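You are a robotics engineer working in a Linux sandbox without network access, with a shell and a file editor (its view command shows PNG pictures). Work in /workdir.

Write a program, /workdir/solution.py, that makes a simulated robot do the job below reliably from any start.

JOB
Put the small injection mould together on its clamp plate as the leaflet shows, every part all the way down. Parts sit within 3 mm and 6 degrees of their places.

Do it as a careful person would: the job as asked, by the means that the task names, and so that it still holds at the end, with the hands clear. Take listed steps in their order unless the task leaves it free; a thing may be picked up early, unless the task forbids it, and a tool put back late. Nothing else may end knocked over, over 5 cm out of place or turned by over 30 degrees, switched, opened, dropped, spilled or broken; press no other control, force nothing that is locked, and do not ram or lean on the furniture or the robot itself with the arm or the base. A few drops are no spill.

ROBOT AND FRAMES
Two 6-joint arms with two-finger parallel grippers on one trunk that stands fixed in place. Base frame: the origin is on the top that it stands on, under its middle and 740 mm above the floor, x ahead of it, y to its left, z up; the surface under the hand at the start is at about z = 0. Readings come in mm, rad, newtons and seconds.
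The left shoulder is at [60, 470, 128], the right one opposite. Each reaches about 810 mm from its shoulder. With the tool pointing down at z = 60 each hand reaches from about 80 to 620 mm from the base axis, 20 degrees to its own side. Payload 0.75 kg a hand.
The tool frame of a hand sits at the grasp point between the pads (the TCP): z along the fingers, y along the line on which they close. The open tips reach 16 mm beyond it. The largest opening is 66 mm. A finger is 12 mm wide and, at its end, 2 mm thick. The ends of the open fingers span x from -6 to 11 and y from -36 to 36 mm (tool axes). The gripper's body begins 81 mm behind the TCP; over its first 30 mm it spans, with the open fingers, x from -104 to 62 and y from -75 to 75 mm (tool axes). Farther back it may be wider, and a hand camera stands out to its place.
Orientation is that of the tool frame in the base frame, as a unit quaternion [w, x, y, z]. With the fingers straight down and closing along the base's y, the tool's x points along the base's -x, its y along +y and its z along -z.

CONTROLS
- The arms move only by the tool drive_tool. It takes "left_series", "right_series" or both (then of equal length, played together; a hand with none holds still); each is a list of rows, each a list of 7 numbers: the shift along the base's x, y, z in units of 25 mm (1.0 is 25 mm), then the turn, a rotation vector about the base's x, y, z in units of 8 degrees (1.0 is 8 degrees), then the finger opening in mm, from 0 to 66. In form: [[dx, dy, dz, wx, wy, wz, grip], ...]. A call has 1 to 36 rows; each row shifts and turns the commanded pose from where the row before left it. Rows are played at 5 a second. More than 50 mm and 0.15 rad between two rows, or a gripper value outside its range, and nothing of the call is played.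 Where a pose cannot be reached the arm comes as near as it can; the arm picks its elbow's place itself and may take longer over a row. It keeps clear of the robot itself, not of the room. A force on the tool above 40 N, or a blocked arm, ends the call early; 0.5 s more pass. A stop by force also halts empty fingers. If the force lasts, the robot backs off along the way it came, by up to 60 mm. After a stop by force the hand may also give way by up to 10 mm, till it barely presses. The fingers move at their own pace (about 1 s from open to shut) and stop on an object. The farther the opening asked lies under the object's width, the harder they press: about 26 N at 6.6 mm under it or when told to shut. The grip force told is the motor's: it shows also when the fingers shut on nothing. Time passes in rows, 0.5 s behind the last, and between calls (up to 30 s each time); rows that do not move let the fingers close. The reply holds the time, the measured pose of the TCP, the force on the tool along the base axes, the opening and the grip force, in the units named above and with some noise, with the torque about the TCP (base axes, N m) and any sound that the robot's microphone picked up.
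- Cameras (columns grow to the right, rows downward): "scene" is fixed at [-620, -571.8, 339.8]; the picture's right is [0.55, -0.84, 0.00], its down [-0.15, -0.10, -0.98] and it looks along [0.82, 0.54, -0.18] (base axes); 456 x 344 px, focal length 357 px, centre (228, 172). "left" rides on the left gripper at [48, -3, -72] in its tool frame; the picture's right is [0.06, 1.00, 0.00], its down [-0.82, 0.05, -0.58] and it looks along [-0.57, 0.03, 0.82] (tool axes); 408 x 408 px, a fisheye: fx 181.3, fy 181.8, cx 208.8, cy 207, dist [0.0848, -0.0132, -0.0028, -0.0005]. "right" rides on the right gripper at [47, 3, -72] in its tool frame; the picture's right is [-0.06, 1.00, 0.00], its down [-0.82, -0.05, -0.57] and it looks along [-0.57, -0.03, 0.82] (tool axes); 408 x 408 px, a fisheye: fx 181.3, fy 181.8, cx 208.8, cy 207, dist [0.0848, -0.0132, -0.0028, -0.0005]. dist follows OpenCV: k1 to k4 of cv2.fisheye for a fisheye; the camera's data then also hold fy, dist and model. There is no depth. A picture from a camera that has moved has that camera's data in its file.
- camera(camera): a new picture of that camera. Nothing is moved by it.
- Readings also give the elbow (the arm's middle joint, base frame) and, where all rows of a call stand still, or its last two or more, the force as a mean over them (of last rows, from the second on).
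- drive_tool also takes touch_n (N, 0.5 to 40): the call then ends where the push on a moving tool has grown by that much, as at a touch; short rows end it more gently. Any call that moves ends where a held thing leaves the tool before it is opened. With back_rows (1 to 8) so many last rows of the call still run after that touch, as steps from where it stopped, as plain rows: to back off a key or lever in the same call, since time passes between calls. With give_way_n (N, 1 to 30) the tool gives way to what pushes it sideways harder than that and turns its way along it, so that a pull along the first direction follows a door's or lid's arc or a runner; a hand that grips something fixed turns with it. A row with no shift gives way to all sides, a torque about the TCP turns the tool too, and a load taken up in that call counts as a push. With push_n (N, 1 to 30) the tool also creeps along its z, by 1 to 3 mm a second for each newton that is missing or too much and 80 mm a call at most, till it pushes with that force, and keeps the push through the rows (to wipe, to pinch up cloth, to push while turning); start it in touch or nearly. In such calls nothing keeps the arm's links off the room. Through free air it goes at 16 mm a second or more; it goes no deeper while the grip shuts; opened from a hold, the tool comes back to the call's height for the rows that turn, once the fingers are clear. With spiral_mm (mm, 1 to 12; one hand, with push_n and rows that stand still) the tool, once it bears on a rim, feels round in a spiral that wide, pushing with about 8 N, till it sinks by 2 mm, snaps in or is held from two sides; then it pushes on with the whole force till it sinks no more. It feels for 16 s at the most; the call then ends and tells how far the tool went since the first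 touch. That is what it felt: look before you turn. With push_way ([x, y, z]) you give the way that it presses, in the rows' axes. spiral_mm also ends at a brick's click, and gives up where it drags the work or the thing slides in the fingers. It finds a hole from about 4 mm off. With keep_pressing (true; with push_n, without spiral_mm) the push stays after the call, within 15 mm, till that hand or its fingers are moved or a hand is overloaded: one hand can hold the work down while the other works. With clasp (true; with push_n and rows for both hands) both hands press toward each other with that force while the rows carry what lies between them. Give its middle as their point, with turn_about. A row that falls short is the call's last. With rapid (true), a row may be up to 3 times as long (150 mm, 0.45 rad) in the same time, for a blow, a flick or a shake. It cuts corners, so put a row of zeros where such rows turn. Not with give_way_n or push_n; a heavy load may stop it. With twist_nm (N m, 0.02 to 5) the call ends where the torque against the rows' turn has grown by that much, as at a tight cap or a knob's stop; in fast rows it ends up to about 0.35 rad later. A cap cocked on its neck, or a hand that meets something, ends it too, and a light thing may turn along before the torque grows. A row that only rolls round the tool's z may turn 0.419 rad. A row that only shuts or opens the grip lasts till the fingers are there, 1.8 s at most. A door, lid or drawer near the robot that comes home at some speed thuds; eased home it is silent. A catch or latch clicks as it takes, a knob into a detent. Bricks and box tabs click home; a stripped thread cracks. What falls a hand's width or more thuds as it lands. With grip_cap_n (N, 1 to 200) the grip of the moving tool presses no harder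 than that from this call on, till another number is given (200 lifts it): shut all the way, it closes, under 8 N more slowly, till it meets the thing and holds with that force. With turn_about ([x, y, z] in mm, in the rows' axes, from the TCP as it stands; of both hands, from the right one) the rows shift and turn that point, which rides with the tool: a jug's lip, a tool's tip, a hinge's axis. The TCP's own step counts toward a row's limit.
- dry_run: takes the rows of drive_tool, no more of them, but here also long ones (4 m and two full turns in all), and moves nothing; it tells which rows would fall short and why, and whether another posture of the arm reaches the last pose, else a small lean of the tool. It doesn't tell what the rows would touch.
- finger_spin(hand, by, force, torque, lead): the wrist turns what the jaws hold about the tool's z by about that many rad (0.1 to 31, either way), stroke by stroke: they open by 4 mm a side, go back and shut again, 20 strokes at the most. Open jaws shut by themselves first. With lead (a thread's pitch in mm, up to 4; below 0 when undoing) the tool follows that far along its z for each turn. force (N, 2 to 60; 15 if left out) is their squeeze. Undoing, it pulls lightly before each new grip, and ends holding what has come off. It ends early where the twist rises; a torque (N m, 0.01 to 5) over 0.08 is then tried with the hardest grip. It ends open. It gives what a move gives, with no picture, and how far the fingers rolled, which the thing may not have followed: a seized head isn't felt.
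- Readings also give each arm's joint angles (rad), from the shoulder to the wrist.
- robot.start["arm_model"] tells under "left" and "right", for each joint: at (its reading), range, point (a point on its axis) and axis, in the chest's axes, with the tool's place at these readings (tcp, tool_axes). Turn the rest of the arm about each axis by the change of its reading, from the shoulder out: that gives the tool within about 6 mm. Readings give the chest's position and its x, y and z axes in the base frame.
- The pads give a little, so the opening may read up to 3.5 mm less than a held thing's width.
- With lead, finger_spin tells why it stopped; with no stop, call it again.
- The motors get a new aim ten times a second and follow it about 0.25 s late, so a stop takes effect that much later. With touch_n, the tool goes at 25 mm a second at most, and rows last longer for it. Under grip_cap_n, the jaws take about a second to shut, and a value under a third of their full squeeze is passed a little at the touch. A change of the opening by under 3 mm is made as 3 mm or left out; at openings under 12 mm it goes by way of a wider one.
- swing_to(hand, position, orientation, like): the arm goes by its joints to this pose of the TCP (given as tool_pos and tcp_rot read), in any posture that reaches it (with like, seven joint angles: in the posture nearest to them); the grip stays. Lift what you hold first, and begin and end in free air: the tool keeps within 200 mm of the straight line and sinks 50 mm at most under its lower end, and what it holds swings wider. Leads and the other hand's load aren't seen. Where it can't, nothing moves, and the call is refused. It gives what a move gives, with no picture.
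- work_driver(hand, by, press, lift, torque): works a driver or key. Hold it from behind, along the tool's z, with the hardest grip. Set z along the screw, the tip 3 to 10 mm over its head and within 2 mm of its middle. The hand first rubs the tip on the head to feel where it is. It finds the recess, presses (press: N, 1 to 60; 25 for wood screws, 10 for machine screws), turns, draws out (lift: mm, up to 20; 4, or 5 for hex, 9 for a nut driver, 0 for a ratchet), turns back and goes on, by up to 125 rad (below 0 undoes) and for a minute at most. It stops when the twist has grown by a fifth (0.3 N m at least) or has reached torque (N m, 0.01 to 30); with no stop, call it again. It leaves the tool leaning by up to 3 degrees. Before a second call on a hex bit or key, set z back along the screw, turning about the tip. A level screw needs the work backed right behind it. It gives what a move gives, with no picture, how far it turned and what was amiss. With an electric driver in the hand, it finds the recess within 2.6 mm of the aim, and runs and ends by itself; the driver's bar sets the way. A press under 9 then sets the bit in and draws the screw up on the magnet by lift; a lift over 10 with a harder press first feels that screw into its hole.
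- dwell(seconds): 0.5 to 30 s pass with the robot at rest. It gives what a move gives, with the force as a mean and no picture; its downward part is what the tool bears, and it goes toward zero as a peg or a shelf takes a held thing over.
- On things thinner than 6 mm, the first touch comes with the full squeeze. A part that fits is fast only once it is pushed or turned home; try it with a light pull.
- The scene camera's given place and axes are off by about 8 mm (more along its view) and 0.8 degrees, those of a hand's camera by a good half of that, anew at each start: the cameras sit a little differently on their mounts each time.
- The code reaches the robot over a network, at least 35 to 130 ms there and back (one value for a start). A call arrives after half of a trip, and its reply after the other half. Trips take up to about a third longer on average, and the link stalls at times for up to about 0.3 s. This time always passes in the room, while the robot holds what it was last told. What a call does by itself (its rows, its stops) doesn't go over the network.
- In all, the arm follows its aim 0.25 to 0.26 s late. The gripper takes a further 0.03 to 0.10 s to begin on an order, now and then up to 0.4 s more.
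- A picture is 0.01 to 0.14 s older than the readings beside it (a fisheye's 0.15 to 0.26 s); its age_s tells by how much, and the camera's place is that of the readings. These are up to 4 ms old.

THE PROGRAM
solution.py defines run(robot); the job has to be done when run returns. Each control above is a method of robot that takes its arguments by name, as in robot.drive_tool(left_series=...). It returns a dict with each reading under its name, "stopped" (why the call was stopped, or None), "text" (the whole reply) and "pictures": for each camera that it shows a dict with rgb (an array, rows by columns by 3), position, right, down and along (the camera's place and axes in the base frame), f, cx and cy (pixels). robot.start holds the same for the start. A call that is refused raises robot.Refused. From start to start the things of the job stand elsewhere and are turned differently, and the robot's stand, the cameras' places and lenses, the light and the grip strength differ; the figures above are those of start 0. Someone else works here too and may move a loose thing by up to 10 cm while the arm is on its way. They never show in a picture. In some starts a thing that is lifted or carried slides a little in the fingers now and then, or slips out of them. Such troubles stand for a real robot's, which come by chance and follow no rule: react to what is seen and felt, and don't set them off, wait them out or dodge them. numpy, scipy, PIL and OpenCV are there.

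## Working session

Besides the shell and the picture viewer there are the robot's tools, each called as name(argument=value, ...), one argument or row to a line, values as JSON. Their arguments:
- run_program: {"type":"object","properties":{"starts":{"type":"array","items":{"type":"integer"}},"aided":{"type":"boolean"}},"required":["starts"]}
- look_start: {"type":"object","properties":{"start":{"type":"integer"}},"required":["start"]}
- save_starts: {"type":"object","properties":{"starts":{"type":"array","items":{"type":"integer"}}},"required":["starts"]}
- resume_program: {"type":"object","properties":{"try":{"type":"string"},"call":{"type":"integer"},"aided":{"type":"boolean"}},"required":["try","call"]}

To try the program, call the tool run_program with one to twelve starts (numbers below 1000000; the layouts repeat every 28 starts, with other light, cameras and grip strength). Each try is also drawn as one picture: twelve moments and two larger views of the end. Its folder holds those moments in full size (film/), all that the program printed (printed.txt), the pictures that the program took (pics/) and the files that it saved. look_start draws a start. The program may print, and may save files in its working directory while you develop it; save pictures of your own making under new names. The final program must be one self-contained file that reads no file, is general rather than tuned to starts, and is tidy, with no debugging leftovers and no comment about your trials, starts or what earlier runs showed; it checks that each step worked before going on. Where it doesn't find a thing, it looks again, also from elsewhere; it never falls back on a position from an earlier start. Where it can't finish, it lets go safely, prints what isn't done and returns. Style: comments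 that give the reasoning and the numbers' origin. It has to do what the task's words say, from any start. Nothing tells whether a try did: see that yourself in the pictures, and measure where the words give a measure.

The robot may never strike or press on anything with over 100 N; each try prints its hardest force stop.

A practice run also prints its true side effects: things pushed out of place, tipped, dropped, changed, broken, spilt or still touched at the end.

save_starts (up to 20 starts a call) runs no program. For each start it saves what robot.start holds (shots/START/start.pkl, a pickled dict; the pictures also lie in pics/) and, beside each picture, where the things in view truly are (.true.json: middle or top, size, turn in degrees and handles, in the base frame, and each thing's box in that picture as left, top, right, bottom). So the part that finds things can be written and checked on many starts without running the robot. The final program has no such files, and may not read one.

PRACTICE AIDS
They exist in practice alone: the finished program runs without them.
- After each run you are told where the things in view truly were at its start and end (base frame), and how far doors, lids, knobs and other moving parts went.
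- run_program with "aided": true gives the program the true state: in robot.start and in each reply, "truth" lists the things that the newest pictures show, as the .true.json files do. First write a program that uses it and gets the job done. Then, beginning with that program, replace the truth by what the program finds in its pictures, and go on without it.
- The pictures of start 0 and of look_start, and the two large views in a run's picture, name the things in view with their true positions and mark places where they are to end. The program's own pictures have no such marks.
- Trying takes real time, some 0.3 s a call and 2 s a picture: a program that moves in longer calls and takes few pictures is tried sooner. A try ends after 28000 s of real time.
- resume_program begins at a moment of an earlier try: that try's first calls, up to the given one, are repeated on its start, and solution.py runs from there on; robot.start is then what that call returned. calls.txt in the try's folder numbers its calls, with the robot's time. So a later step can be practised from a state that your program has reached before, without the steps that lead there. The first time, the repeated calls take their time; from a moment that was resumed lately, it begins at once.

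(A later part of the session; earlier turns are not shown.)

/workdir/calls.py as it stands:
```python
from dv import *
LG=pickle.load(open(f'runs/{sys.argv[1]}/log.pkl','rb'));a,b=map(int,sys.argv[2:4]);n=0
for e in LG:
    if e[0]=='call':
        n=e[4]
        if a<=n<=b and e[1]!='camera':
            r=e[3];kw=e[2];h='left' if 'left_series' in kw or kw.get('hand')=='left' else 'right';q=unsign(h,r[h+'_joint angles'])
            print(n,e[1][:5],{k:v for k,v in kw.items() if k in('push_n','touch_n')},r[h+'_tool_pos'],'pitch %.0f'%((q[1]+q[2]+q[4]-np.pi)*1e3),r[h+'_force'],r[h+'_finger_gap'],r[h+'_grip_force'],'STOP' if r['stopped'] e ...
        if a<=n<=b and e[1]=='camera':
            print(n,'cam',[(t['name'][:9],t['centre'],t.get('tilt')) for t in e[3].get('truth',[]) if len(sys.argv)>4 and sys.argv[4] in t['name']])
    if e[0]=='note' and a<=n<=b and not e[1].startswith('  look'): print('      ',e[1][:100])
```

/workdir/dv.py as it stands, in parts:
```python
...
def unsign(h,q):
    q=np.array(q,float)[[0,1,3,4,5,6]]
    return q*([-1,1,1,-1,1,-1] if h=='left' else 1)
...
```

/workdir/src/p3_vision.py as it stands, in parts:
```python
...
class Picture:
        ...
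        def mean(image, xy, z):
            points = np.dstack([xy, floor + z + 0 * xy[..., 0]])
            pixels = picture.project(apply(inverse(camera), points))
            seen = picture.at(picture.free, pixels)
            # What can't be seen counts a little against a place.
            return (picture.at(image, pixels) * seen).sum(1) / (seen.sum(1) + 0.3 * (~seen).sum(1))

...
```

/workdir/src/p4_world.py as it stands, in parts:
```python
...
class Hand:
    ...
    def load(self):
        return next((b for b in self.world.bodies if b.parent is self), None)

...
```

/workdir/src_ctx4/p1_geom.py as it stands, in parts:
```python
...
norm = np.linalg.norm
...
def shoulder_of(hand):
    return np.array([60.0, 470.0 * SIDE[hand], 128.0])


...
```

View /workdir/runs/018_start29/film.png

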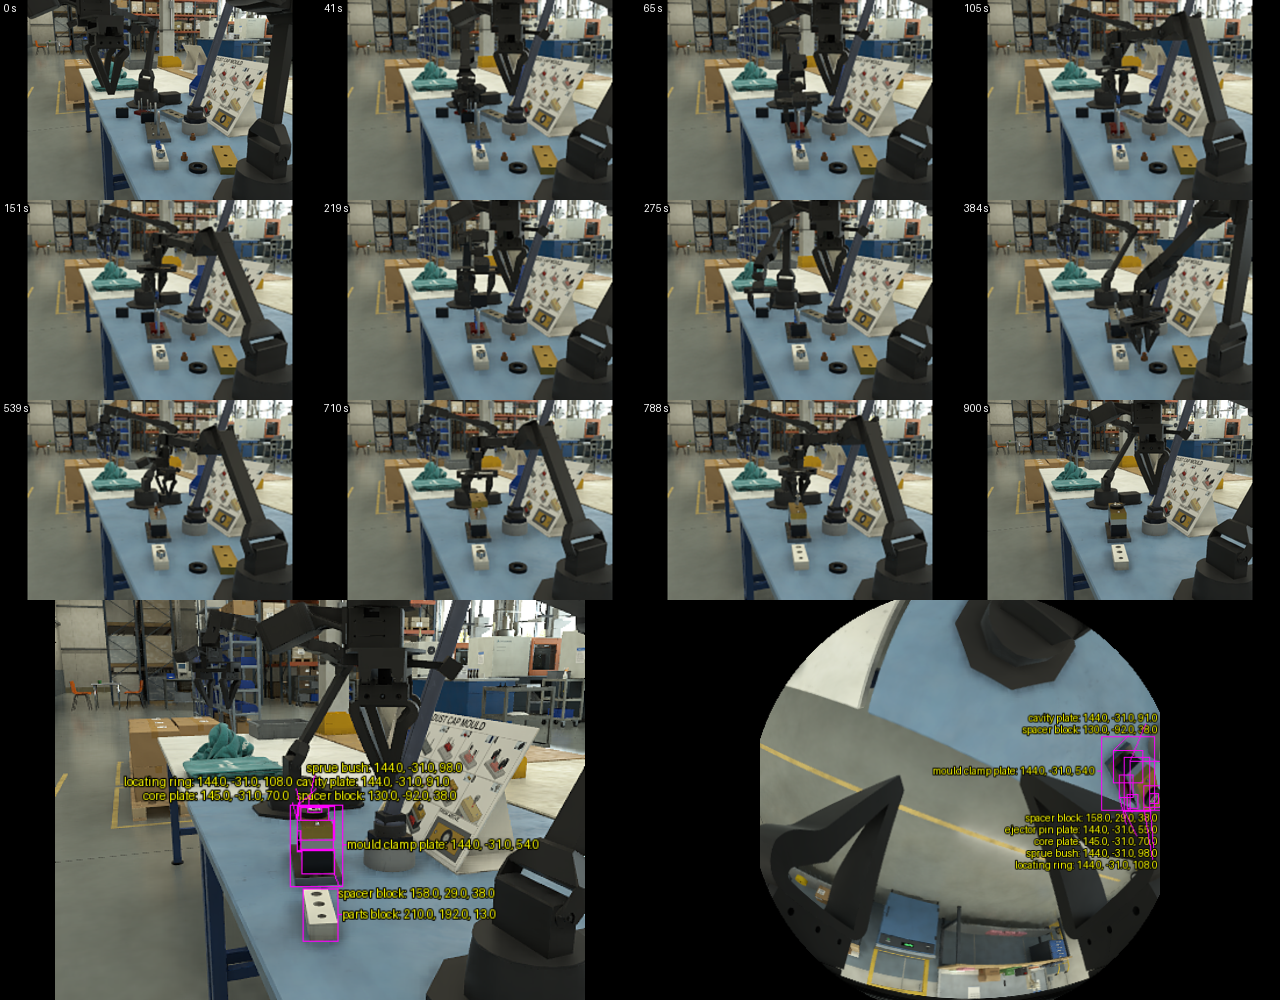

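```bash
cd /workdir && python3 calls.py 018_start3 172 184 "core pl" | cut -c1-170; echo; grep -n "engaged" runs/018_start18/notes.txt | head -12; python3 - <<'E'
import pickle
for run in ('018_start18','018_start3','018_start29'):
    LG=pickle.load(open(f'/workdir/runs/{run}/log.pkl','rb'));n=0;out=[]
    for e in LG:
        if e[0]=='call': n=e[4]
        if e[0]=='state': ls=e[1]
        if e[0]=='note' and e[1].startswith('engaged') and float(e[1].split()[2])>-4: out.append(n)
        if e[0]=='note' and e[1].startswith('verify'): out.append(f'v{ls}')
    print(run,out)
LG=pickle.load(open(f'/workdir/runs/018_start3/log.pkl','rb'))
print([e[3]['text'][-400:] for e in LG if e[0]=='call' and e[4]==176])
E
```

```text
172 drive {} [263.7, 133.8, 40.0] pitch -30 [0.8, 0.1, 2.9] 65.9 0.1 
173 drive {} [263.9, 133.2, 25.9] pitch -38 [0.0, -0.9, 2.1] 65.9 0.0 
174 drive {'touch_n': 10} [263.4, 134.5, 18.8] pitch -21 [-0.6, 2.8, 1.2] 65.9 0.0 
       pick off [-0.49 -1.19  0.5  -0.45  0.16 -0.15]
175 drive {} [263.3, 134.3, 18.8] pitch -21 [-1.1, 0.3, -0.3] 56.0 26.7 
176 drive {} [263.5, 132.0, 93.2] pitch -30 [0.3, -0.3, 0.3] 0.0 20.2 STOP
       ODD 176 stopped in row 7 (left hand): the held thing left the tool; the commanded pose is now the me
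177 swing {} [263.7, 132.2, 93.2] pitch -30 [0.6, 0.9, -0.9] 0.0 19.9 
       FAILED the arm was stopped on its way up
178 drive {} [264.0, 130.9, 146.8] pitch -32 [1.0, 0.6, -3.5] 0.0 20.4 
179 drive {} [264.1, 131.0, 147.2] pitch -32 [-0.1, -0.4, -3.4] 65.9 0.1 
180 drive {} [170.9, 116.9, 185.8] pitch -18 [1.8, -1.2, -2.6] 65.9 0.2 
181 cam [('core plat', [270.0, 138.0, 10.0], 0)]
       PLAN core plate 0.00 left  pitch 0.00 at [268.76 141.39] clamp [135.23  -3.98]
182 drive {} [267.4, 131.8, 152.2] pitch -9 [-2.0, 2.0, 0.1] 65.9 0.0 
183 cam [('core plat', [270.0, 138.0, 10.0], 0)]
184 drive {} [267.6, 133.6, 62.6] pitch -7 [-0.1, -0.4, 2.8] 65.9 0.0 

19:engaged True -5.53
37:engaged False -0.84
46:engaged True -9.00
64:engaged True -5.20
80:engaged True -7.89
102:engaged True -6.82
118:engaged True -9.22
136:engaged True -0.88
137:engaged True -1.00
138:engaged True -1.00
147:engaged True -6.68
167:engaged True -5.95
018_start18 ['v46', 74, 'v92', 'v124', 'v153', 'v203', 'v237', 256, 257, 258, 'v293', 'v334', 'v362', 'v409', 'v436']
018_start3 ['v42', 'v73', 'v100', 'v133', 'v167', 'v211', 'v256', 'v258', 'v273', 'v314', 'v343', 361, 362, 363, 374, 375, 'v399', 'v431']
018_start29 ['v41', 'v68', 'v101', 'v135', 'v163', 'v192', 'v238', 'v284', 'v286', 'v302', 'v304', 'v319', 'v321', 339, 340, 'v369', 'v401', 'v452', 'v454', 'v483']
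[" 65.6\nright_grip_force: 0.2\nright_joint angles: [-0.031, -0.527, 0.0, 1.868, -0.089, 1.827, -0.562]\nright_elbow: [-39.2, -467.1, 417.0]\nleft joints allow a turn about the tool's z of: [2.094, -3.84]\nchest position: [-0.1, 0.1, 128.0]\nchest axes: [[1.0, 0.0, 0.0], [0.0, 1.0, 0.0], [0.0, 0.0, 1.0]]\nstopped in row 7 (left hand): the held thing left the tool; the commanded pose is now the measured one"]
```

```bash
cd /workdir && python3 calls.py 018_start18 68 76 "spring" | cut -c1-190; echo;  python3 calls.py 018_start18 250 270 "insert" | cut -c1-190; echo; python3 calls.py 018_start3 357 380 "bush" | cut -c1-170; python3 ov.py 018_start18 362 018_start3 343 018_start29 401 -b 0,0,408,408 -s 1.6
```

```text
68 drive {} [139.7, 45.3, 123.4] pitch 35 [0.0, -3.0, -3.5] 13.9 33.0 
       miss 0.34 height 9.42
69 drive {} [139.3, 44.1, 119.1] pitch 42 [0.7, -0.7, 0.1] 13.9 33.2 
70 drive {'touch_n': 10} [139.2, 43.2, 116.9] pitch 66 [-2.2, -9.4, -2.5] 13.9 32.8 STOP
71 swing {} [136.8, 43.6, 116.8] pitch 65 [1.5, 7.0, 0.7] 13.9 33.1 
72 drive {} [135.4, 42.6, 113.2] pitch 66 [0.0, 2.6, 8.0] 13.9 33.4 
73 drive {'touch_n': 10} [135.2, 44.2, 113.1] pitch 57 [0.8, 0.1, -0.4] 13.9 32.8 STOP
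74 swing {} [135.1, 44.2, 113.0] pitch 57 [1.6, 4.7, 3.4] 13.9 33.1 
       engaged False -0.84
75 drive {} [131.6, 44.3, 168.7] pitch 58 [-1.5, -10.7, -3.8] 13.9 33.0 
76 drive {} [137.6, 44.8, 162.3] pitch 44 [1.6, 13.3, 2.7] 13.9 34.0 
       vantage 0.90 [0.34 0.4 ]

250 drive {} [145.2, 31.9, 158.3] pitch -2 [-0.2, -5.8, -2.7] 11.8 32.9 
251 drive {} [145.1, 30.2, 158.0] pitch -13 [1.7, 9.8, 2.1] 11.8 32.9 
252 cam [('core inse', [168.0, -139.0, 12.0], 0), ('core inse', [148.0, 23.0, 140.0], 1)]
           held [ 5.06 -0.05 29.45] [-0.04 -1.08 -0.01] gap 11.80
253 drive {} [144.9, 29.6, 133.9] pitch -13 [1.3, 8.2, 2.1] 11.8 32.5 
254 cam [('core inse', [168.0, -139.0, 12.0], 0), ('core inse', [148.0, 23.0, 116.0], 1)]
           held [ 5.14 -0.06 29.32] [-0.07 -1.12 -0.01] gap 11.80
       miss 0.39 height 9.77
255 drive {} [146.3, 31.0, 133.0] pitch -20 [-0.4, -0.4, 0.4] 11.8 33.0 
256 drive {'touch_n': 10} [146.9, 31.7, 123.2] pitch 2 [-0.8, -5.7, 6.3] 11.5 33.2 
       engaged True -0.88
257 drive {'touch_n': 10} [147.0, 32.3, 123.1] pitch 5 [0.1, -4.6, 8.2] 11.5 33.0 
       engaged True -1.00
258 drive {'touch_n': 10} [147.1, 33.6, 123.1] pitch -2 [-0.7, -5.2, 6.7] 11.5 32.5 
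       engaged True -1.00
259 drive {} [147.1, 33.8, 165.1] pitch -3 [0.2, -0.7, -3.8] 11.5 33.4 
260 drive {} [145.3, 30.3, 157.8] pitch 0 [3.0, 9.7, 1.8] 11.5 32.9 
       vantage 0.85 [0.02 0.06]
261 cam [('core inse', [168.0, -139.0, 12.0], 0), ('core inse', [148.0, 23.0, 140.0], 1)]
           held [ 5.14 -0.05 29.31] [-0.08 -1.12 -0.01] gap 11.50
262 drive {} [145.3, 30.5, 157.8] pitch -1 [0.9, 7.2, 1.1] 11.5 33.4 
263 cam [('core inse', [168.0, -139.0, 12.0], 0), ('core inse', [149.0, 23.0, 140.0], 1)]
           held [ 5.16 -0.06 29.27] [-0.07 -1.12 -0.01] gap 11.50
264 drive {} [145.4, 29.5, 131.6] pitch -9 [1.8, 10.6, 1.3] 11.5 32.6 
265 cam [('core inse', [168.0, -139.0, 12.0], 0), ('core inse', [148.0, 22.0, 114.0], 1)]
           held [ 5.14 -0.08 29.22] [-0.01 -1.21 -0.01] gap 11.50
       miss 0.21 height 7.69
266 drive {} [145.3, 29.5, 129.4] pitch -7 [-0.4, -5.8, -0.2] 11.5 33.2 
267 drive {'touch_n': 10} [145.1, 31.0, 117.1] pitch 11 [-0.2, -1.1, 1.1] 11.5 32.8 
       engaged True -6.68
268 drive {'touch_n': 10} [145.5, 29.5, 111.0] pitch 16 [-0.9, -7.5, -3.1] 11.5 32.9 STOP
269 swing {} [145.6, 29.1, 109.9] pitch 17 [2.0, 8.3, 0.6] 11.5 33.2 
270 drive {} [145.4, 29.2, 108.4] pitch 15 [0.9, 3.1, 6.7] 11.5 33.1 

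357 drive {} [139.4, -4.9, 153.9] pitch -46 [1.3, 7.8, 0.1] 25.0 27.0 
358 cam [('sprue bus', [133.0, -6.0, 133.0], 3)]
           held [ 2.56  0.16 42.95] [-1.01  2.2  -0.  ] gap 25.00
359 drive {} [140.2, -6.0, 153.8] pitch -43 [0.8, 8.8, 0.5] 25.0 27.2 
       miss 0.38 height 9.16
360 drive {} [140.4, -5.9, 153.7] pitch -41 [-0.7, -2.3, 0.3] 25.0 26.7 
361 drive {'touch_n': 10} [140.0, -5.1, 140.9] pitch -16 [0.7, -3.1, 4.5] 25.0 26.7 
       engaged True -3.89
362 drive {'touch_n': 10} [140.0, -5.1, 140.9] pitch -17 [0.0, -2.7, 2.7] 25.0 26.7 
       engaged True -3.85
363 drive {'touch_n': 10} [140.0, -5.1, 140.8] pitch -17 [-0.1, -1.0, 3.1] 25.0 26.6 
       engaged True -3.94
364 drive {} [141.0, -4.9, 180.3] pitch -23 [-0.6, -1.4, -4.5] 25.0 27.0 
365 drive {} [141.1, -6.4, 170.7] pitch -23 [1.6, 9.3, 1.7] 25.0 26.4 
       vantage 0.79 [-0.02  0.22]
366 cam [('sprue bus', [135.0, -8.0, 149.0], 2)]
           held [ 2.54  0.11 43.03] [-0.96  2.21 -0.  ] gap 25.00
367 drive {} [140.9, -5.9, 170.7] pitch -25 [1.3, 6.0, 0.4] 25.0 27.2 
368 drive {} [140.4, -7.0, 151.3] pitch -39 [0.4, 10.2, 1.3] 25.0 27.2 
369 cam [('sprue bus', [134.0, -8.0, 130.0], 3)]
           held [ 2.47  0.19 43.01] [-1.04  2.11 -0.  ] gap 25.00
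370 drive {} [140.5, -6.8, 151.4] pitch -39 [1.3, 5.4, -0.3] 25.0 26.4 
371 drive {} [139.8, -5.7, 151.1] pitch -44 [1.1, 7.8, 0.5] 25.0 26.7 
372 drive {} [139.7, -6.6, 150.9] pitch -41 [0.3, 2.9, -1.8] 25.0 27.1 
       miss 0.23 height 6.09
373 drive {} [139.8, -6.5, 150.8] pitch -39 [-0.3, -1.4, 1.0] 25.0 27.3 
374 drive {'touch_n': 10} [139.9, -5.7, 140.9] pitch -21 [-0.1, -0.6, 3.0] 25.0 27.2 
       engaged True -3.96
375 drive {'touch_n': 10} [139.9, -5.7, 140.9] pitch -21 [0.0, -3.6, 2.6] 25.0 26.6 
       engaged True -3.96
376 drive {'touch_n': 10} [139.9, -5.7, 140.8] pitch -21 [0.8, -3.6, 2.2] 25.0 27.0 
       engaged True -4.05
377 drive {'touch_n': 10} [140.2, -6.5, 135.1] pitch -19 [-0.4, -3.7, -7.9] 25.0 27.4 STOP
378 swing {} [140.2, -6.6, 135.2] pitch -20 [-0.1, -0.4, -5.6] 25.0 27.1 
379 drive {} [140.2, -6.2, 134.4] pitch -21 [0.6, 2.3, 10.6] 25.0 26.5 
380 drive {'touch_n': 10} [139.8, -4.1, 122.2] pitch -46 [0.6, 5.4, 16.3] 25.0 27.4 
       lowered False -2.52
```

View /workdir/v/a.png

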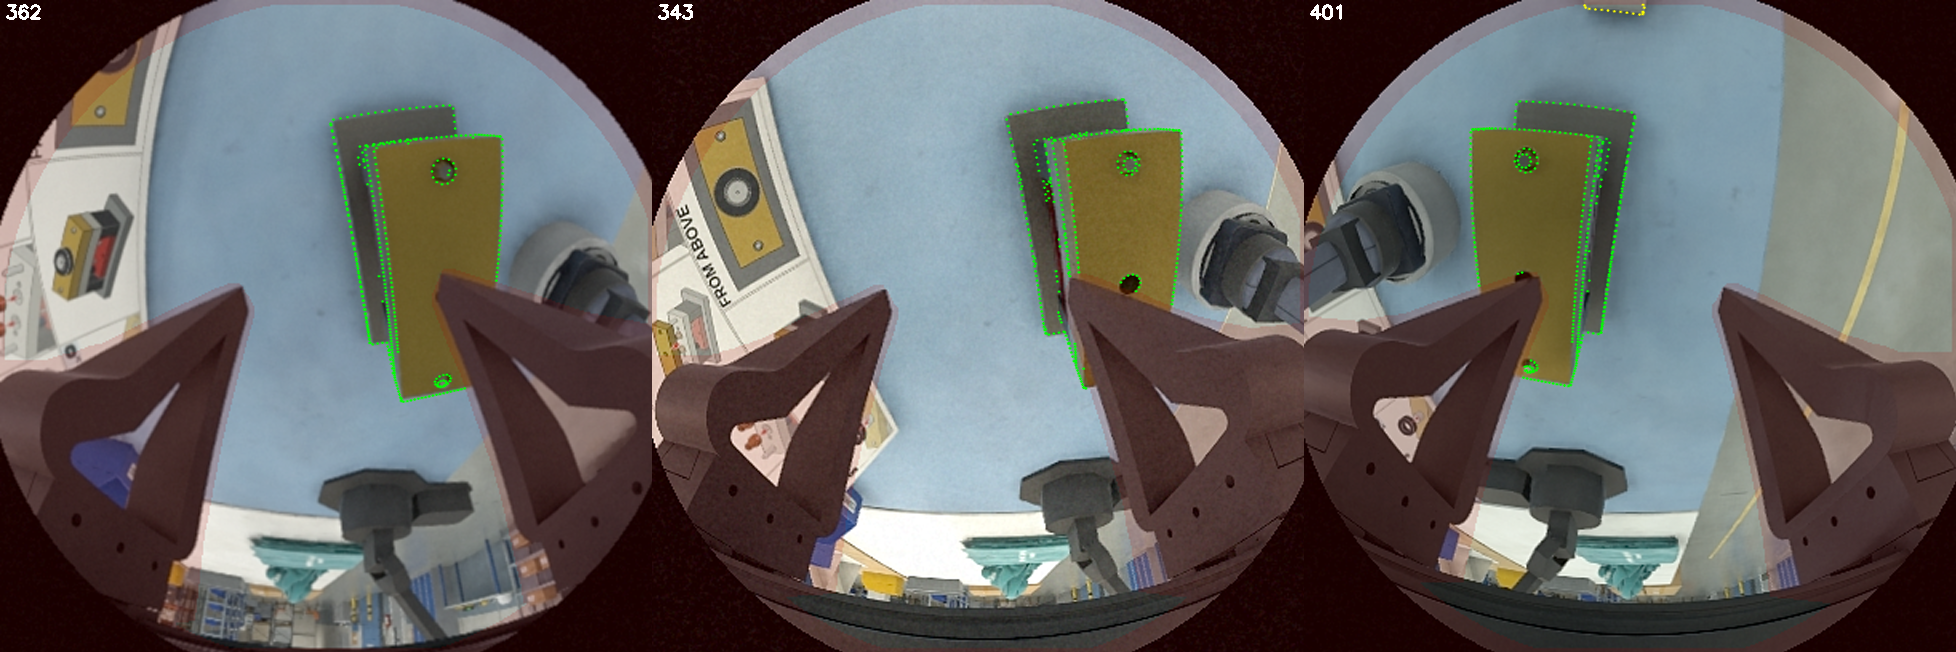

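```bash
cd /workdir && python3 calls.py 018_start29 262 366 "insert" | grep -v "held\|ODD\|vantage" | cut -c1-150 | awk 'NR<=42 || NR>=78'; python3 ov.py 018_start29 284 286 238 -b 120,60,330,270 -s 3 -n
```

```text
262 drive {} [146.4, -44.3, 111.3] pitch 14 [-0.8, 5.7, -1.4] 11.2 27.8 
263 drive {'touch_n': 10} [147.6, -44.4, 111.2] pitch 14 [-1.5, 7.4, -2.5] 11.2 28.5 STOP
264 swing {} [147.8, -44.2, 112.4] pitch 14 [0.6, -2.3, -1.0] 11.2 28.3 
       lowered True 10.16
265 drive {} [147.7, -44.4, 110.3] pitch 12 [1.4, -5.7, 1.5] 25.1 0.2 
266 drive {} [147.5, -43.4, 155.5] pitch 10 [1.3, -0.9, -2.8] 25.1 0.1 
267 drive {} [147.8, -43.1, 158.3] pitch 5 [1.4, -5.1, -1.1] 65.7 0.0 
268 drive {} [143.8, -45.5, 152.5] pitch 19 [0.5, -1.6, 1.2] 0.0 21.5 
269 drive {} [148.0, -44.3, 133.9] pitch 5 [1.7, -10.6, 2.0] 0.0 21.7 
270 drive {} [146.6, -45.9, 134.0] pitch -2 [0.5, -4.8, -0.6] 0.0 21.9 
271 drive {} [146.2, -44.4, 133.3] pitch 2 [-1.0, 0.1, -2.4] 0.0 21.9 
272 drive {} [146.4, -45.0, 131.9] pitch 3 [0.0, 0.8, 2.0] 0.0 21.8 
273 drive {'touch_n': 10} [145.9, -45.4, 120.6] pitch 8 [-1.2, 7.0, -2.5] 0.0 21.8 STOP
274 swing {} [145.9, -45.0, 122.3] pitch 10 [-1.1, 2.7, -2.0] 0.0 21.8 
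275 drive {} [146.3, -45.9, 120.6] pitch 7 [-0.6, 2.9, 2.6] 0.0 22.4 
276 drive {'touch_n': 10} [146.1, -44.7, 121.4] pitch 9 [-2.0, 7.9, -2.9] 0.0 22.0 STOP
277 swing {} [146.4, -45.9, 122.5] pitch 5 [1.6, -7.4, 2.5] 0.0 22.1 
       pressed 81.72
278 drive {} [145.9, -44.3, 120.4] pitch 7 [0.3, -1.8, 30.1] 0.0 22.1 
279 drive {} [146.0, -44.2, 120.4] pitch 7 [0.9, -4.6, 31.1] 0.0 21.4 
280 swing {} [146.1, -44.2, 120.4] pitch 7 [-0.3, -2.5, 3.6] 0.0 22.3 
       pressed 79.61
281 drive {} [146.5, -45.3, 154.3] pitch 1 [-0.2, 5.4, -2.5] 0.0 22.0 
282 drive {} [145.8, -44.7, 154.3] pitch 5 [-2.0, 7.4, -2.7] 66.0 0.1 
283 drive {} [105.7, -50.5, 156.5] pitch -1 [-0.2, 6.8, -2.9] 66.0 0.1 
284 cam [('core inse', [140.0, -50.0, 90.0], 7), ('core inse', [149.0, -11.0, 83.0], 4)]
       verify [-0.02 -0.03  9.09 -0.23  0.1  -0.  ] 0.63
285 drive {} [127.2, -48.9, 158.9] pitch -4 [-1.2, 6.7, -3.1] 66.0 0.0 
286 cam [('core inse', [140.0, -50.0, 90.0], 7), ('core inse', [149.0, -11.0, 83.0], 4)]
       verify [ 0.02 -0.1   9.7  -0.93  0.71  0.  ] 0.81
287 drive {} [147.3, -45.8, 152.9] pitch 19 [-1.8, 10.1, -3.0] 0.0 21.6 
288 drive {} [147.2, -45.6, 133.7] pitch 1 [1.7, -12.3, 2.0] 0.0 22.1 
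289 drive {} [146.6, -45.6, 134.3] pitch 0 [0.0, -2.8, -1.2] 0.0 21.7 
290 drive {} [146.7, -45.8, 132.7] pitch -1 [0.5, 0.6, 1.7] 0.0 21.7 
291 drive {'touch_n': 10} [146.6, -45.2, 124.3] pitch 9 [-1.7, 7.6, -2.1] 0.0 22.2 STOP
292 swing {} [146.8, -45.3, 124.6] pitch 8 [-0.6, 5.6, -3.1] 0.0 21.8 
293 drive {} [146.9, -45.8, 123.2] pitch 6 [1.8, -0.8, 2.2] 0.0 22.2 
294 drive {'touch_n': 10} [147.1, -44.5, 123.5] pitch 9 [-0.7, 9.1, -2.2] 0.0 22.8 STOP
295 swing {} [147.1, -45.1, 123.4] pitch 7 [1.4, -5.4, 1.5] 0.0 21.9 
       pressed 81.43
296 drive {} [146.6, -43.0, 120.5] pitch 14 [0.9, -3.7, 1.9] 0.0 0.1 STOP
297 swing {} [146.8, -43.0, 120.5] pitch 14 [-1.1, 4.7, -3.6] 0.0 0.0 
324 drive {} [144.6, -47.1, 156.3] pitch -117 [0.9, -8.0, 2.7] 29.0 0.0 
325 cam [('core inse', [140.0, -51.0, 90.0], 7), ('core inse', [149.0, -11.0, 83.0], 3)]
326 drive {} [145.1, -45.3, 115.2] pitch -126 [-0.3, -0.8, 3.0] 29.0 0.1 
327 drive {'touch_n': 10} [145.2, -45.9, 108.9] pitch -122 [0.1, 3.2, -0.5] 29.0 0.1 
       pick off [ 0.27  0.38 -0.53 -0.18 -0.21 -0.03]
328 drive {} [144.9, -46.2, 107.9] pitch -120 [-1.8, 4.1, -0.6] 11.9 28.1 
329 drive {} [146.2, -45.2, 165.1] pitch -119 [0.6, -0.4, -3.4] 11.9 27.5 
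330 cam [('core inse', [142.0, -50.0, 147.0], 3), ('core inse', [149.0, -11.0, 83.0], 3)]
331 drive {} [143.1, -47.1, 158.4] pitch -103 [-1.2, 8.0, -3.1] 11.9 28.3 
332 cam [('core inse', [140.0, -52.0, 140.0], 1), ('core inse', [149.0, -11.0, 83.0], 3)]
333 drive {} [142.3, -47.3, 158.3] pitch -103 [1.1, -0.5, 0.2] 11.9 28.5 
334 cam [('core inse', [139.0, -52.0, 140.0], 1), ('core inse', [149.0, -11.0, 83.0], 3)]
335 drive {} [143.2, -45.4, 127.0] pitch -103 [0.5, -3.8, 1.2] 11.9 28.0 
336 cam [('core inse', [140.0, -50.0, 109.0], 1), ('core inse', [149.0, -11.0, 83.0], 3)]
337 drive {} [142.9, -45.7, 126.7] pitch -105 [-0.2, 3.5, -1.9] 11.9 27.6 
338 drive {} [143.0, -45.7, 126.8] pitch -105 [-0.3, 2.2, -0.4] 11.9 27.8 
       miss 0.46 height 2.73
339 drive {'touch_n': 10} [143.0, -46.1, 121.2] pitch -96 [-0.8, -0.4, 2.1] 11.9 27.3 
       engaged True -2.90
340 drive {'touch_n': 10} [143.0, -46.1, 121.2] pitch -96 [0.2, 1.0, 0.9] 11.9 28.1 
       engaged True -2.90
341 drive {'touch_n': 10} [143.1, -46.1, 119.6] pitch -97 [-0.2, -2.0, 1.4] 11.9 28.5 
       engaged True -4.44
342 drive {'touch_n': 10} [143.3, -46.6, 109.6] pitch -101 [-1.5, 5.6, -2.4] 11.6 28.2 STOP
343 swing {} [143.3, -46.6, 109.7] pitch -101 [-0.4, -1.8, -0.3] 11.2 27.7 
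344 drive {} [143.0, -47.2, 108.0] pitch -108 [1.4, -3.1, 9.8] 11.2 28.4 
345 drive {'touch_n': 10} [143.5, -46.8, 111.8] pitch -105 [-0.5, 4.7, -3.9] 11.2 28.0 STOP
346 swing {} [143.5, -46.9, 112.0] pitch -107 [-0.1, -0.8, -1.7] 11.2 27.4 
       lowered True 11.90
347 drive {} [143.5, -46.9, 112.0] pitch -107 [-0.5, -0.7, -0.4] 25.4 0.0 
348 drive {} [143.8, -47.4, 153.5] pitch -112 [0.4, -0.6, -3.3] 25.4 0.1 
349 drive {} [143.8, -47.5, 153.9] pitch -113 [0.4, -0.3, -2.6] 65.7 0.1 
350 drive {} [142.0, -46.1, 151.8] pitch -121 [1.7, -10.8, 2.1] 0.0 21.9 
351 drive {} [142.4, -47.0, 133.2] pitch -132 [1.0, -7.6, 2.2] 0.0 21.7 
352 drive {} [142.1, -45.7, 131.0] pitch -127 [1.4, -3.8, -0.6] 0.0 22.1 
353 drive {} [142.8, -47.4, 132.3] pitch -133 [0.6, -3.2, -1.8] 0.0 20.9 
354 drive {} [143.5, -46.8, 132.1] pitch -133 [-0.2, -1.0, -2.1] 0.0 21.7 
355 drive {} [143.9, -46.9, 131.9] pitch -133 [-0.5, 2.2, 0.5] 0.0 21.7 
356 drive {'touch_n': 10} [143.0, -45.2, 120.0] pitch -126 [-0.4, 6.0, -1.6] 0.0 21.4 STOP
357 swing {} [143.3, -45.0, 121.6] pitch -124 [-0.3, 3.4, -1.6] 0.0 21.4 
358 drive {} [143.2, -45.7, 121.2] pitch -130 [0.5, -1.9, 1.4] 0.0 21.7 
359 drive {'touch_n': 10} [142.9, -45.9, 119.5] pitch -125 [0.1, 4.1, 0.3] 0.0 21.5 STOP
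360 swing {} [143.1, -45.8, 120.9] pitch -125 [0.9, -4.2, 0.6] 0.0 22.0 
       pressed 80.06
361 drive {} [142.6, -44.5, 118.5] pitch -122 [0.3, -8.9, 35.6] 0.0 22.2 
362 drive {} [142.4, -44.4, 113.5] pitch -120 [0.5, -10.7, 22.7] 0.0 21.9 
363 drive {} [142.3, -45.0, 111.9] pitch -124 [1.4, -11.0, 35.7] 0.0 21.5 
364 drive {} [142.3, -45.0, 111.9] pitch -126 [0.6, -9.1, 35.9] 0.0 21.7 
365 swing {} [142.7, -44.7, 112.4] pitch -124 [0.3, 4.0, -3.4] 0.0 21.6 
       pressed 71.60
366 drive {} [143.0, -45.3, 152.5] pitch -127 [0.5, -1.1, -3.7] 0.0 21.0 
```

View /workdir/v/a.png

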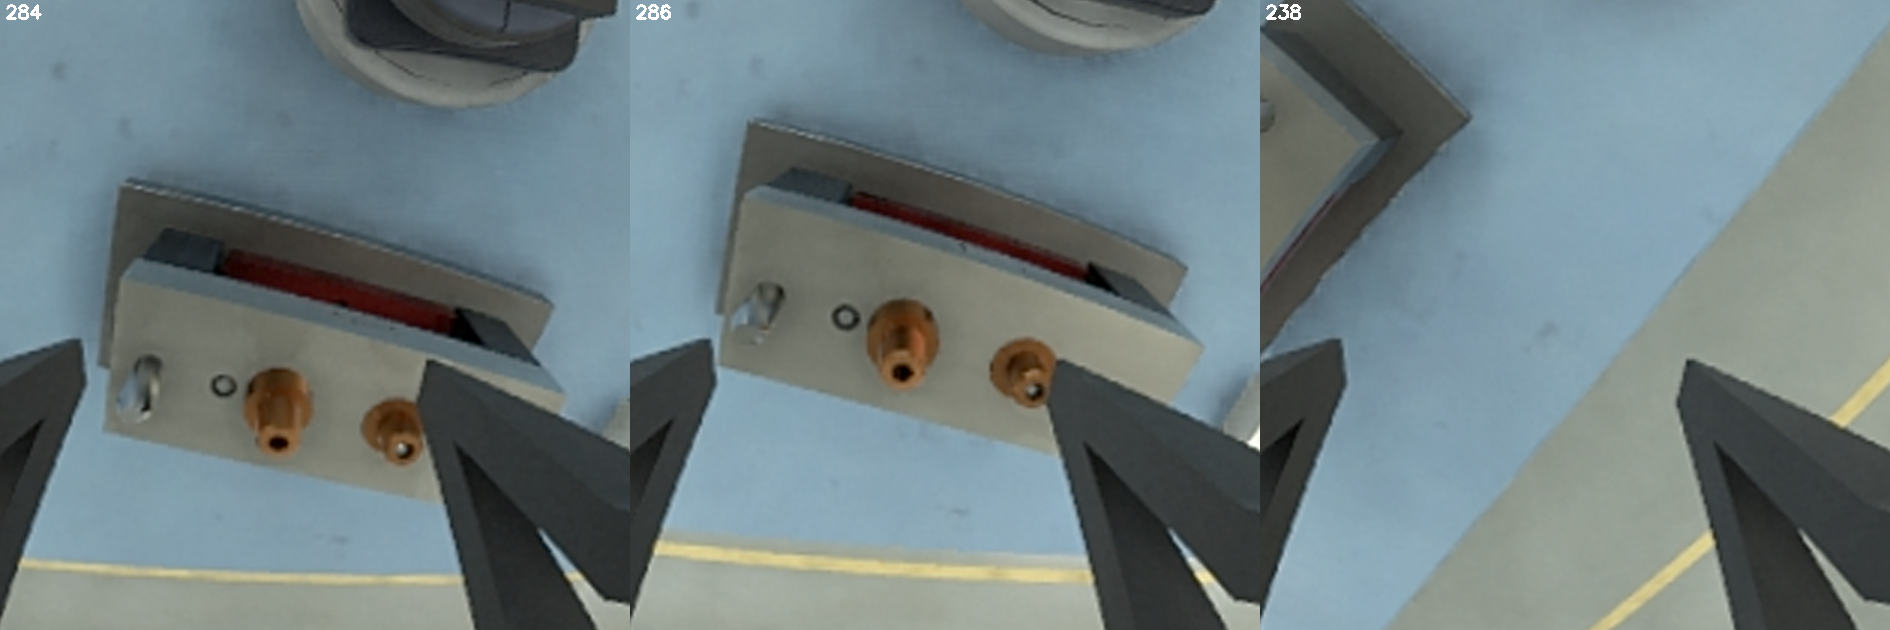

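```bash
cd /workdir && cat > t11.py <<'E'
from dv import *
rows=[]
for run in sorted(sum([glob.glob(f'runs/{p}*') for p in sys.argv[1:]],[])):
    LG=pickle.load(open(run+'/log.pkl','rb'));last=None
    for i,e in enumerate(LG):
        if e[0]=='call' and e[1]!='camera': last=e
        if e[0]=='note' and e[1].startswith('miss'):
            h='left' if 'left_series' in last[2] else 'right';r0=last[3];k=i
            nud=len(last[2][h+'_series'])==10
            while not(LG[k][0]=='note' and LG[k][1].startswith('engaged')): k+=1
            cs=[x for x in LG[i:k] if x[0]=='call']
            if any(x[3]['stopped'] for x in cs): continue
            r1=cs[-1][3];q0,q1=unsign(h,r0[h+'_joint angles']),unsign(h,r1[h+'_joint angles'])
            p=np.array(r0[h+'_tool_pos']);rad=(p-shoulder_of(h))*(1,1,0);R=norm(rad);rad/=R;tan=np.cross(Z,rad)
            rows.append([nud,np.array(r0[h+'_force'])@tan,*(q1-q0)*1e3,(np.array(r1[h+'_tool_pos'])-p)@tan,(np.array(r1[h+'_tool_pos'])-p)@rad,float(LG[k][1].split()[2])])
a=np.array(rows)
for nud in 0,1:
    b=a[a[:,0]==nud];print('nudged',nud,len(b),'rms dq',np.sqrt((b[:,2:8]**2).mean(0)),'tan rms %.2f max %.2f'%(b[:,8].std(),abs(b[:,8]).max()),'corr with force %.2f'%np.corrcoef(b[:,1],b[:,8])[0,1],'rad',b[:,9].mean().round(2),b[:,9].std().round(2),'reached',b[:,10].mean().round(1),b[:,10].std().round(1))
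print(a[np.argsort(-abs(a[:,8]))[:10]])
E
python3 t11.py 014 015 018; python3 - <<'E'
import pickle,glob
for run in sorted(glob.glob('/workdir/runs/01[48]*')):
    LG=pickle.load(open(run+'/log.pkl','rb'));T={}
    for e in LG:
        if e[0]=='call' and e[1]=='camera':
            i=[(t['centre'][2],t['tilt']) for t in e[3]['truth'] if 'insert' in t['name'] and t['centre'][2]>60]
            if len(i)==2:T['ins']=i
            for t in e[3]['truth']:
                if t['name'][:5] in('sprue','cavit','locat'): T[t['name'][:5]]=(t['foot_top_z'],t['tilt'])
    print(run[-11:],T)
E
```

```text
nudged 0 13 rms dq [ 1.62 27.41  2.32  4.18  5.52  1.52] tan rms 0.57 max 1.62 corr with force 0.09 rad 0.83 0.67 reached -5.5 2.2
nudged 1 91 rms dq [ 0.96 23.98  3.2   1.48  4.21  1.38] tan rms 0.46 max 1.45 corr with force -0.15 rad 0.39 0.62 reached -5.4 2.0
[[ 0.    0.09 -2.   25.   -7.   -4.   -3.   -2.   -1.62  2.41 -0.88]
 [ 1.   -0.51 -2.   26.    0.   -1.   -9.   -2.   -1.45  1.42 -6.1 ]
 [ 1.   -0.48  1.   23.   -4.    3.   -4.    1.    1.37  1.01 -3.43]
 [ 1.   -0.44  1.   21.   -2.    0.    1.    5.    1.13 -0.11 -5.76]
 [ 1.   -0.62  2.   16.    2.    0.   -5.    0.    1.09  0.65 -2.12]
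 [ 1.    0.36  1.   16.    0.   -2.    0.    0.    0.93 -0.16 -4.84]
 [ 1.    0.26  0.   14.    0.    3.   -3.    1.    0.93  0.54 -3.9 ]
 [ 1.   -0.34  0.   28.    0.    1.    0.    0.    0.91  0.74 -4.65]
 [ 1.    0.33  0.   22.   -3.   -1.    0.    0.   -0.85  0.28 -5.6 ]
 [ 1.   -0.62  2.   29.    0.    0.   -1.    1.    0.81  0.72 -8.5 ]]
/014_start2 {'cavit': ([80.0, 102.0], 0), 'sprue': ([82.0, 118.0], 1), 'locat': ([102.0, 113.0], 0), 'ins': [(82.0, 0), (83.0, 1)]}
/014_start6 {'cavit': ([80.0, 104.0], 1), 'sprue': ([83.0, 120.0], 3), 'locat': ([103.0, 114.0], 1), 'ins': [(83.0, 1), (82.0, 2)]}
018_start12 {'cavit': ([80.0, 102.0], 0), 'sprue': ([81.0, 116.0], 0), 'locat': ([102.0, 113.0], 0), 'ins': [(82.0, 0), (82.0, 0)]}
018_start18 {'cavit': ([80.0, 102.0], 0), 'sprue': ([81.0, 116.0], 0), 'locat': ([102.0, 113.0], 0), 'ins': [(82.0, 0), (82.0, 0)]}
018_start29 {'cavit': ([80.0, 102.0], 0), 'sprue': ([81.0, 116.0], 0), 'locat': ([102.0, 113.0], 0), 'ins': [(82.0, 0), (82.0, 0)]}
/018_start3 {'cavit': ([80.0, 102.0], 0), 'sprue': ([81.0, 116.0], 0), 'locat': ([102.0, 113.0], 0), 'ins': [(82.0, 0), (82.0, 0)]}
```

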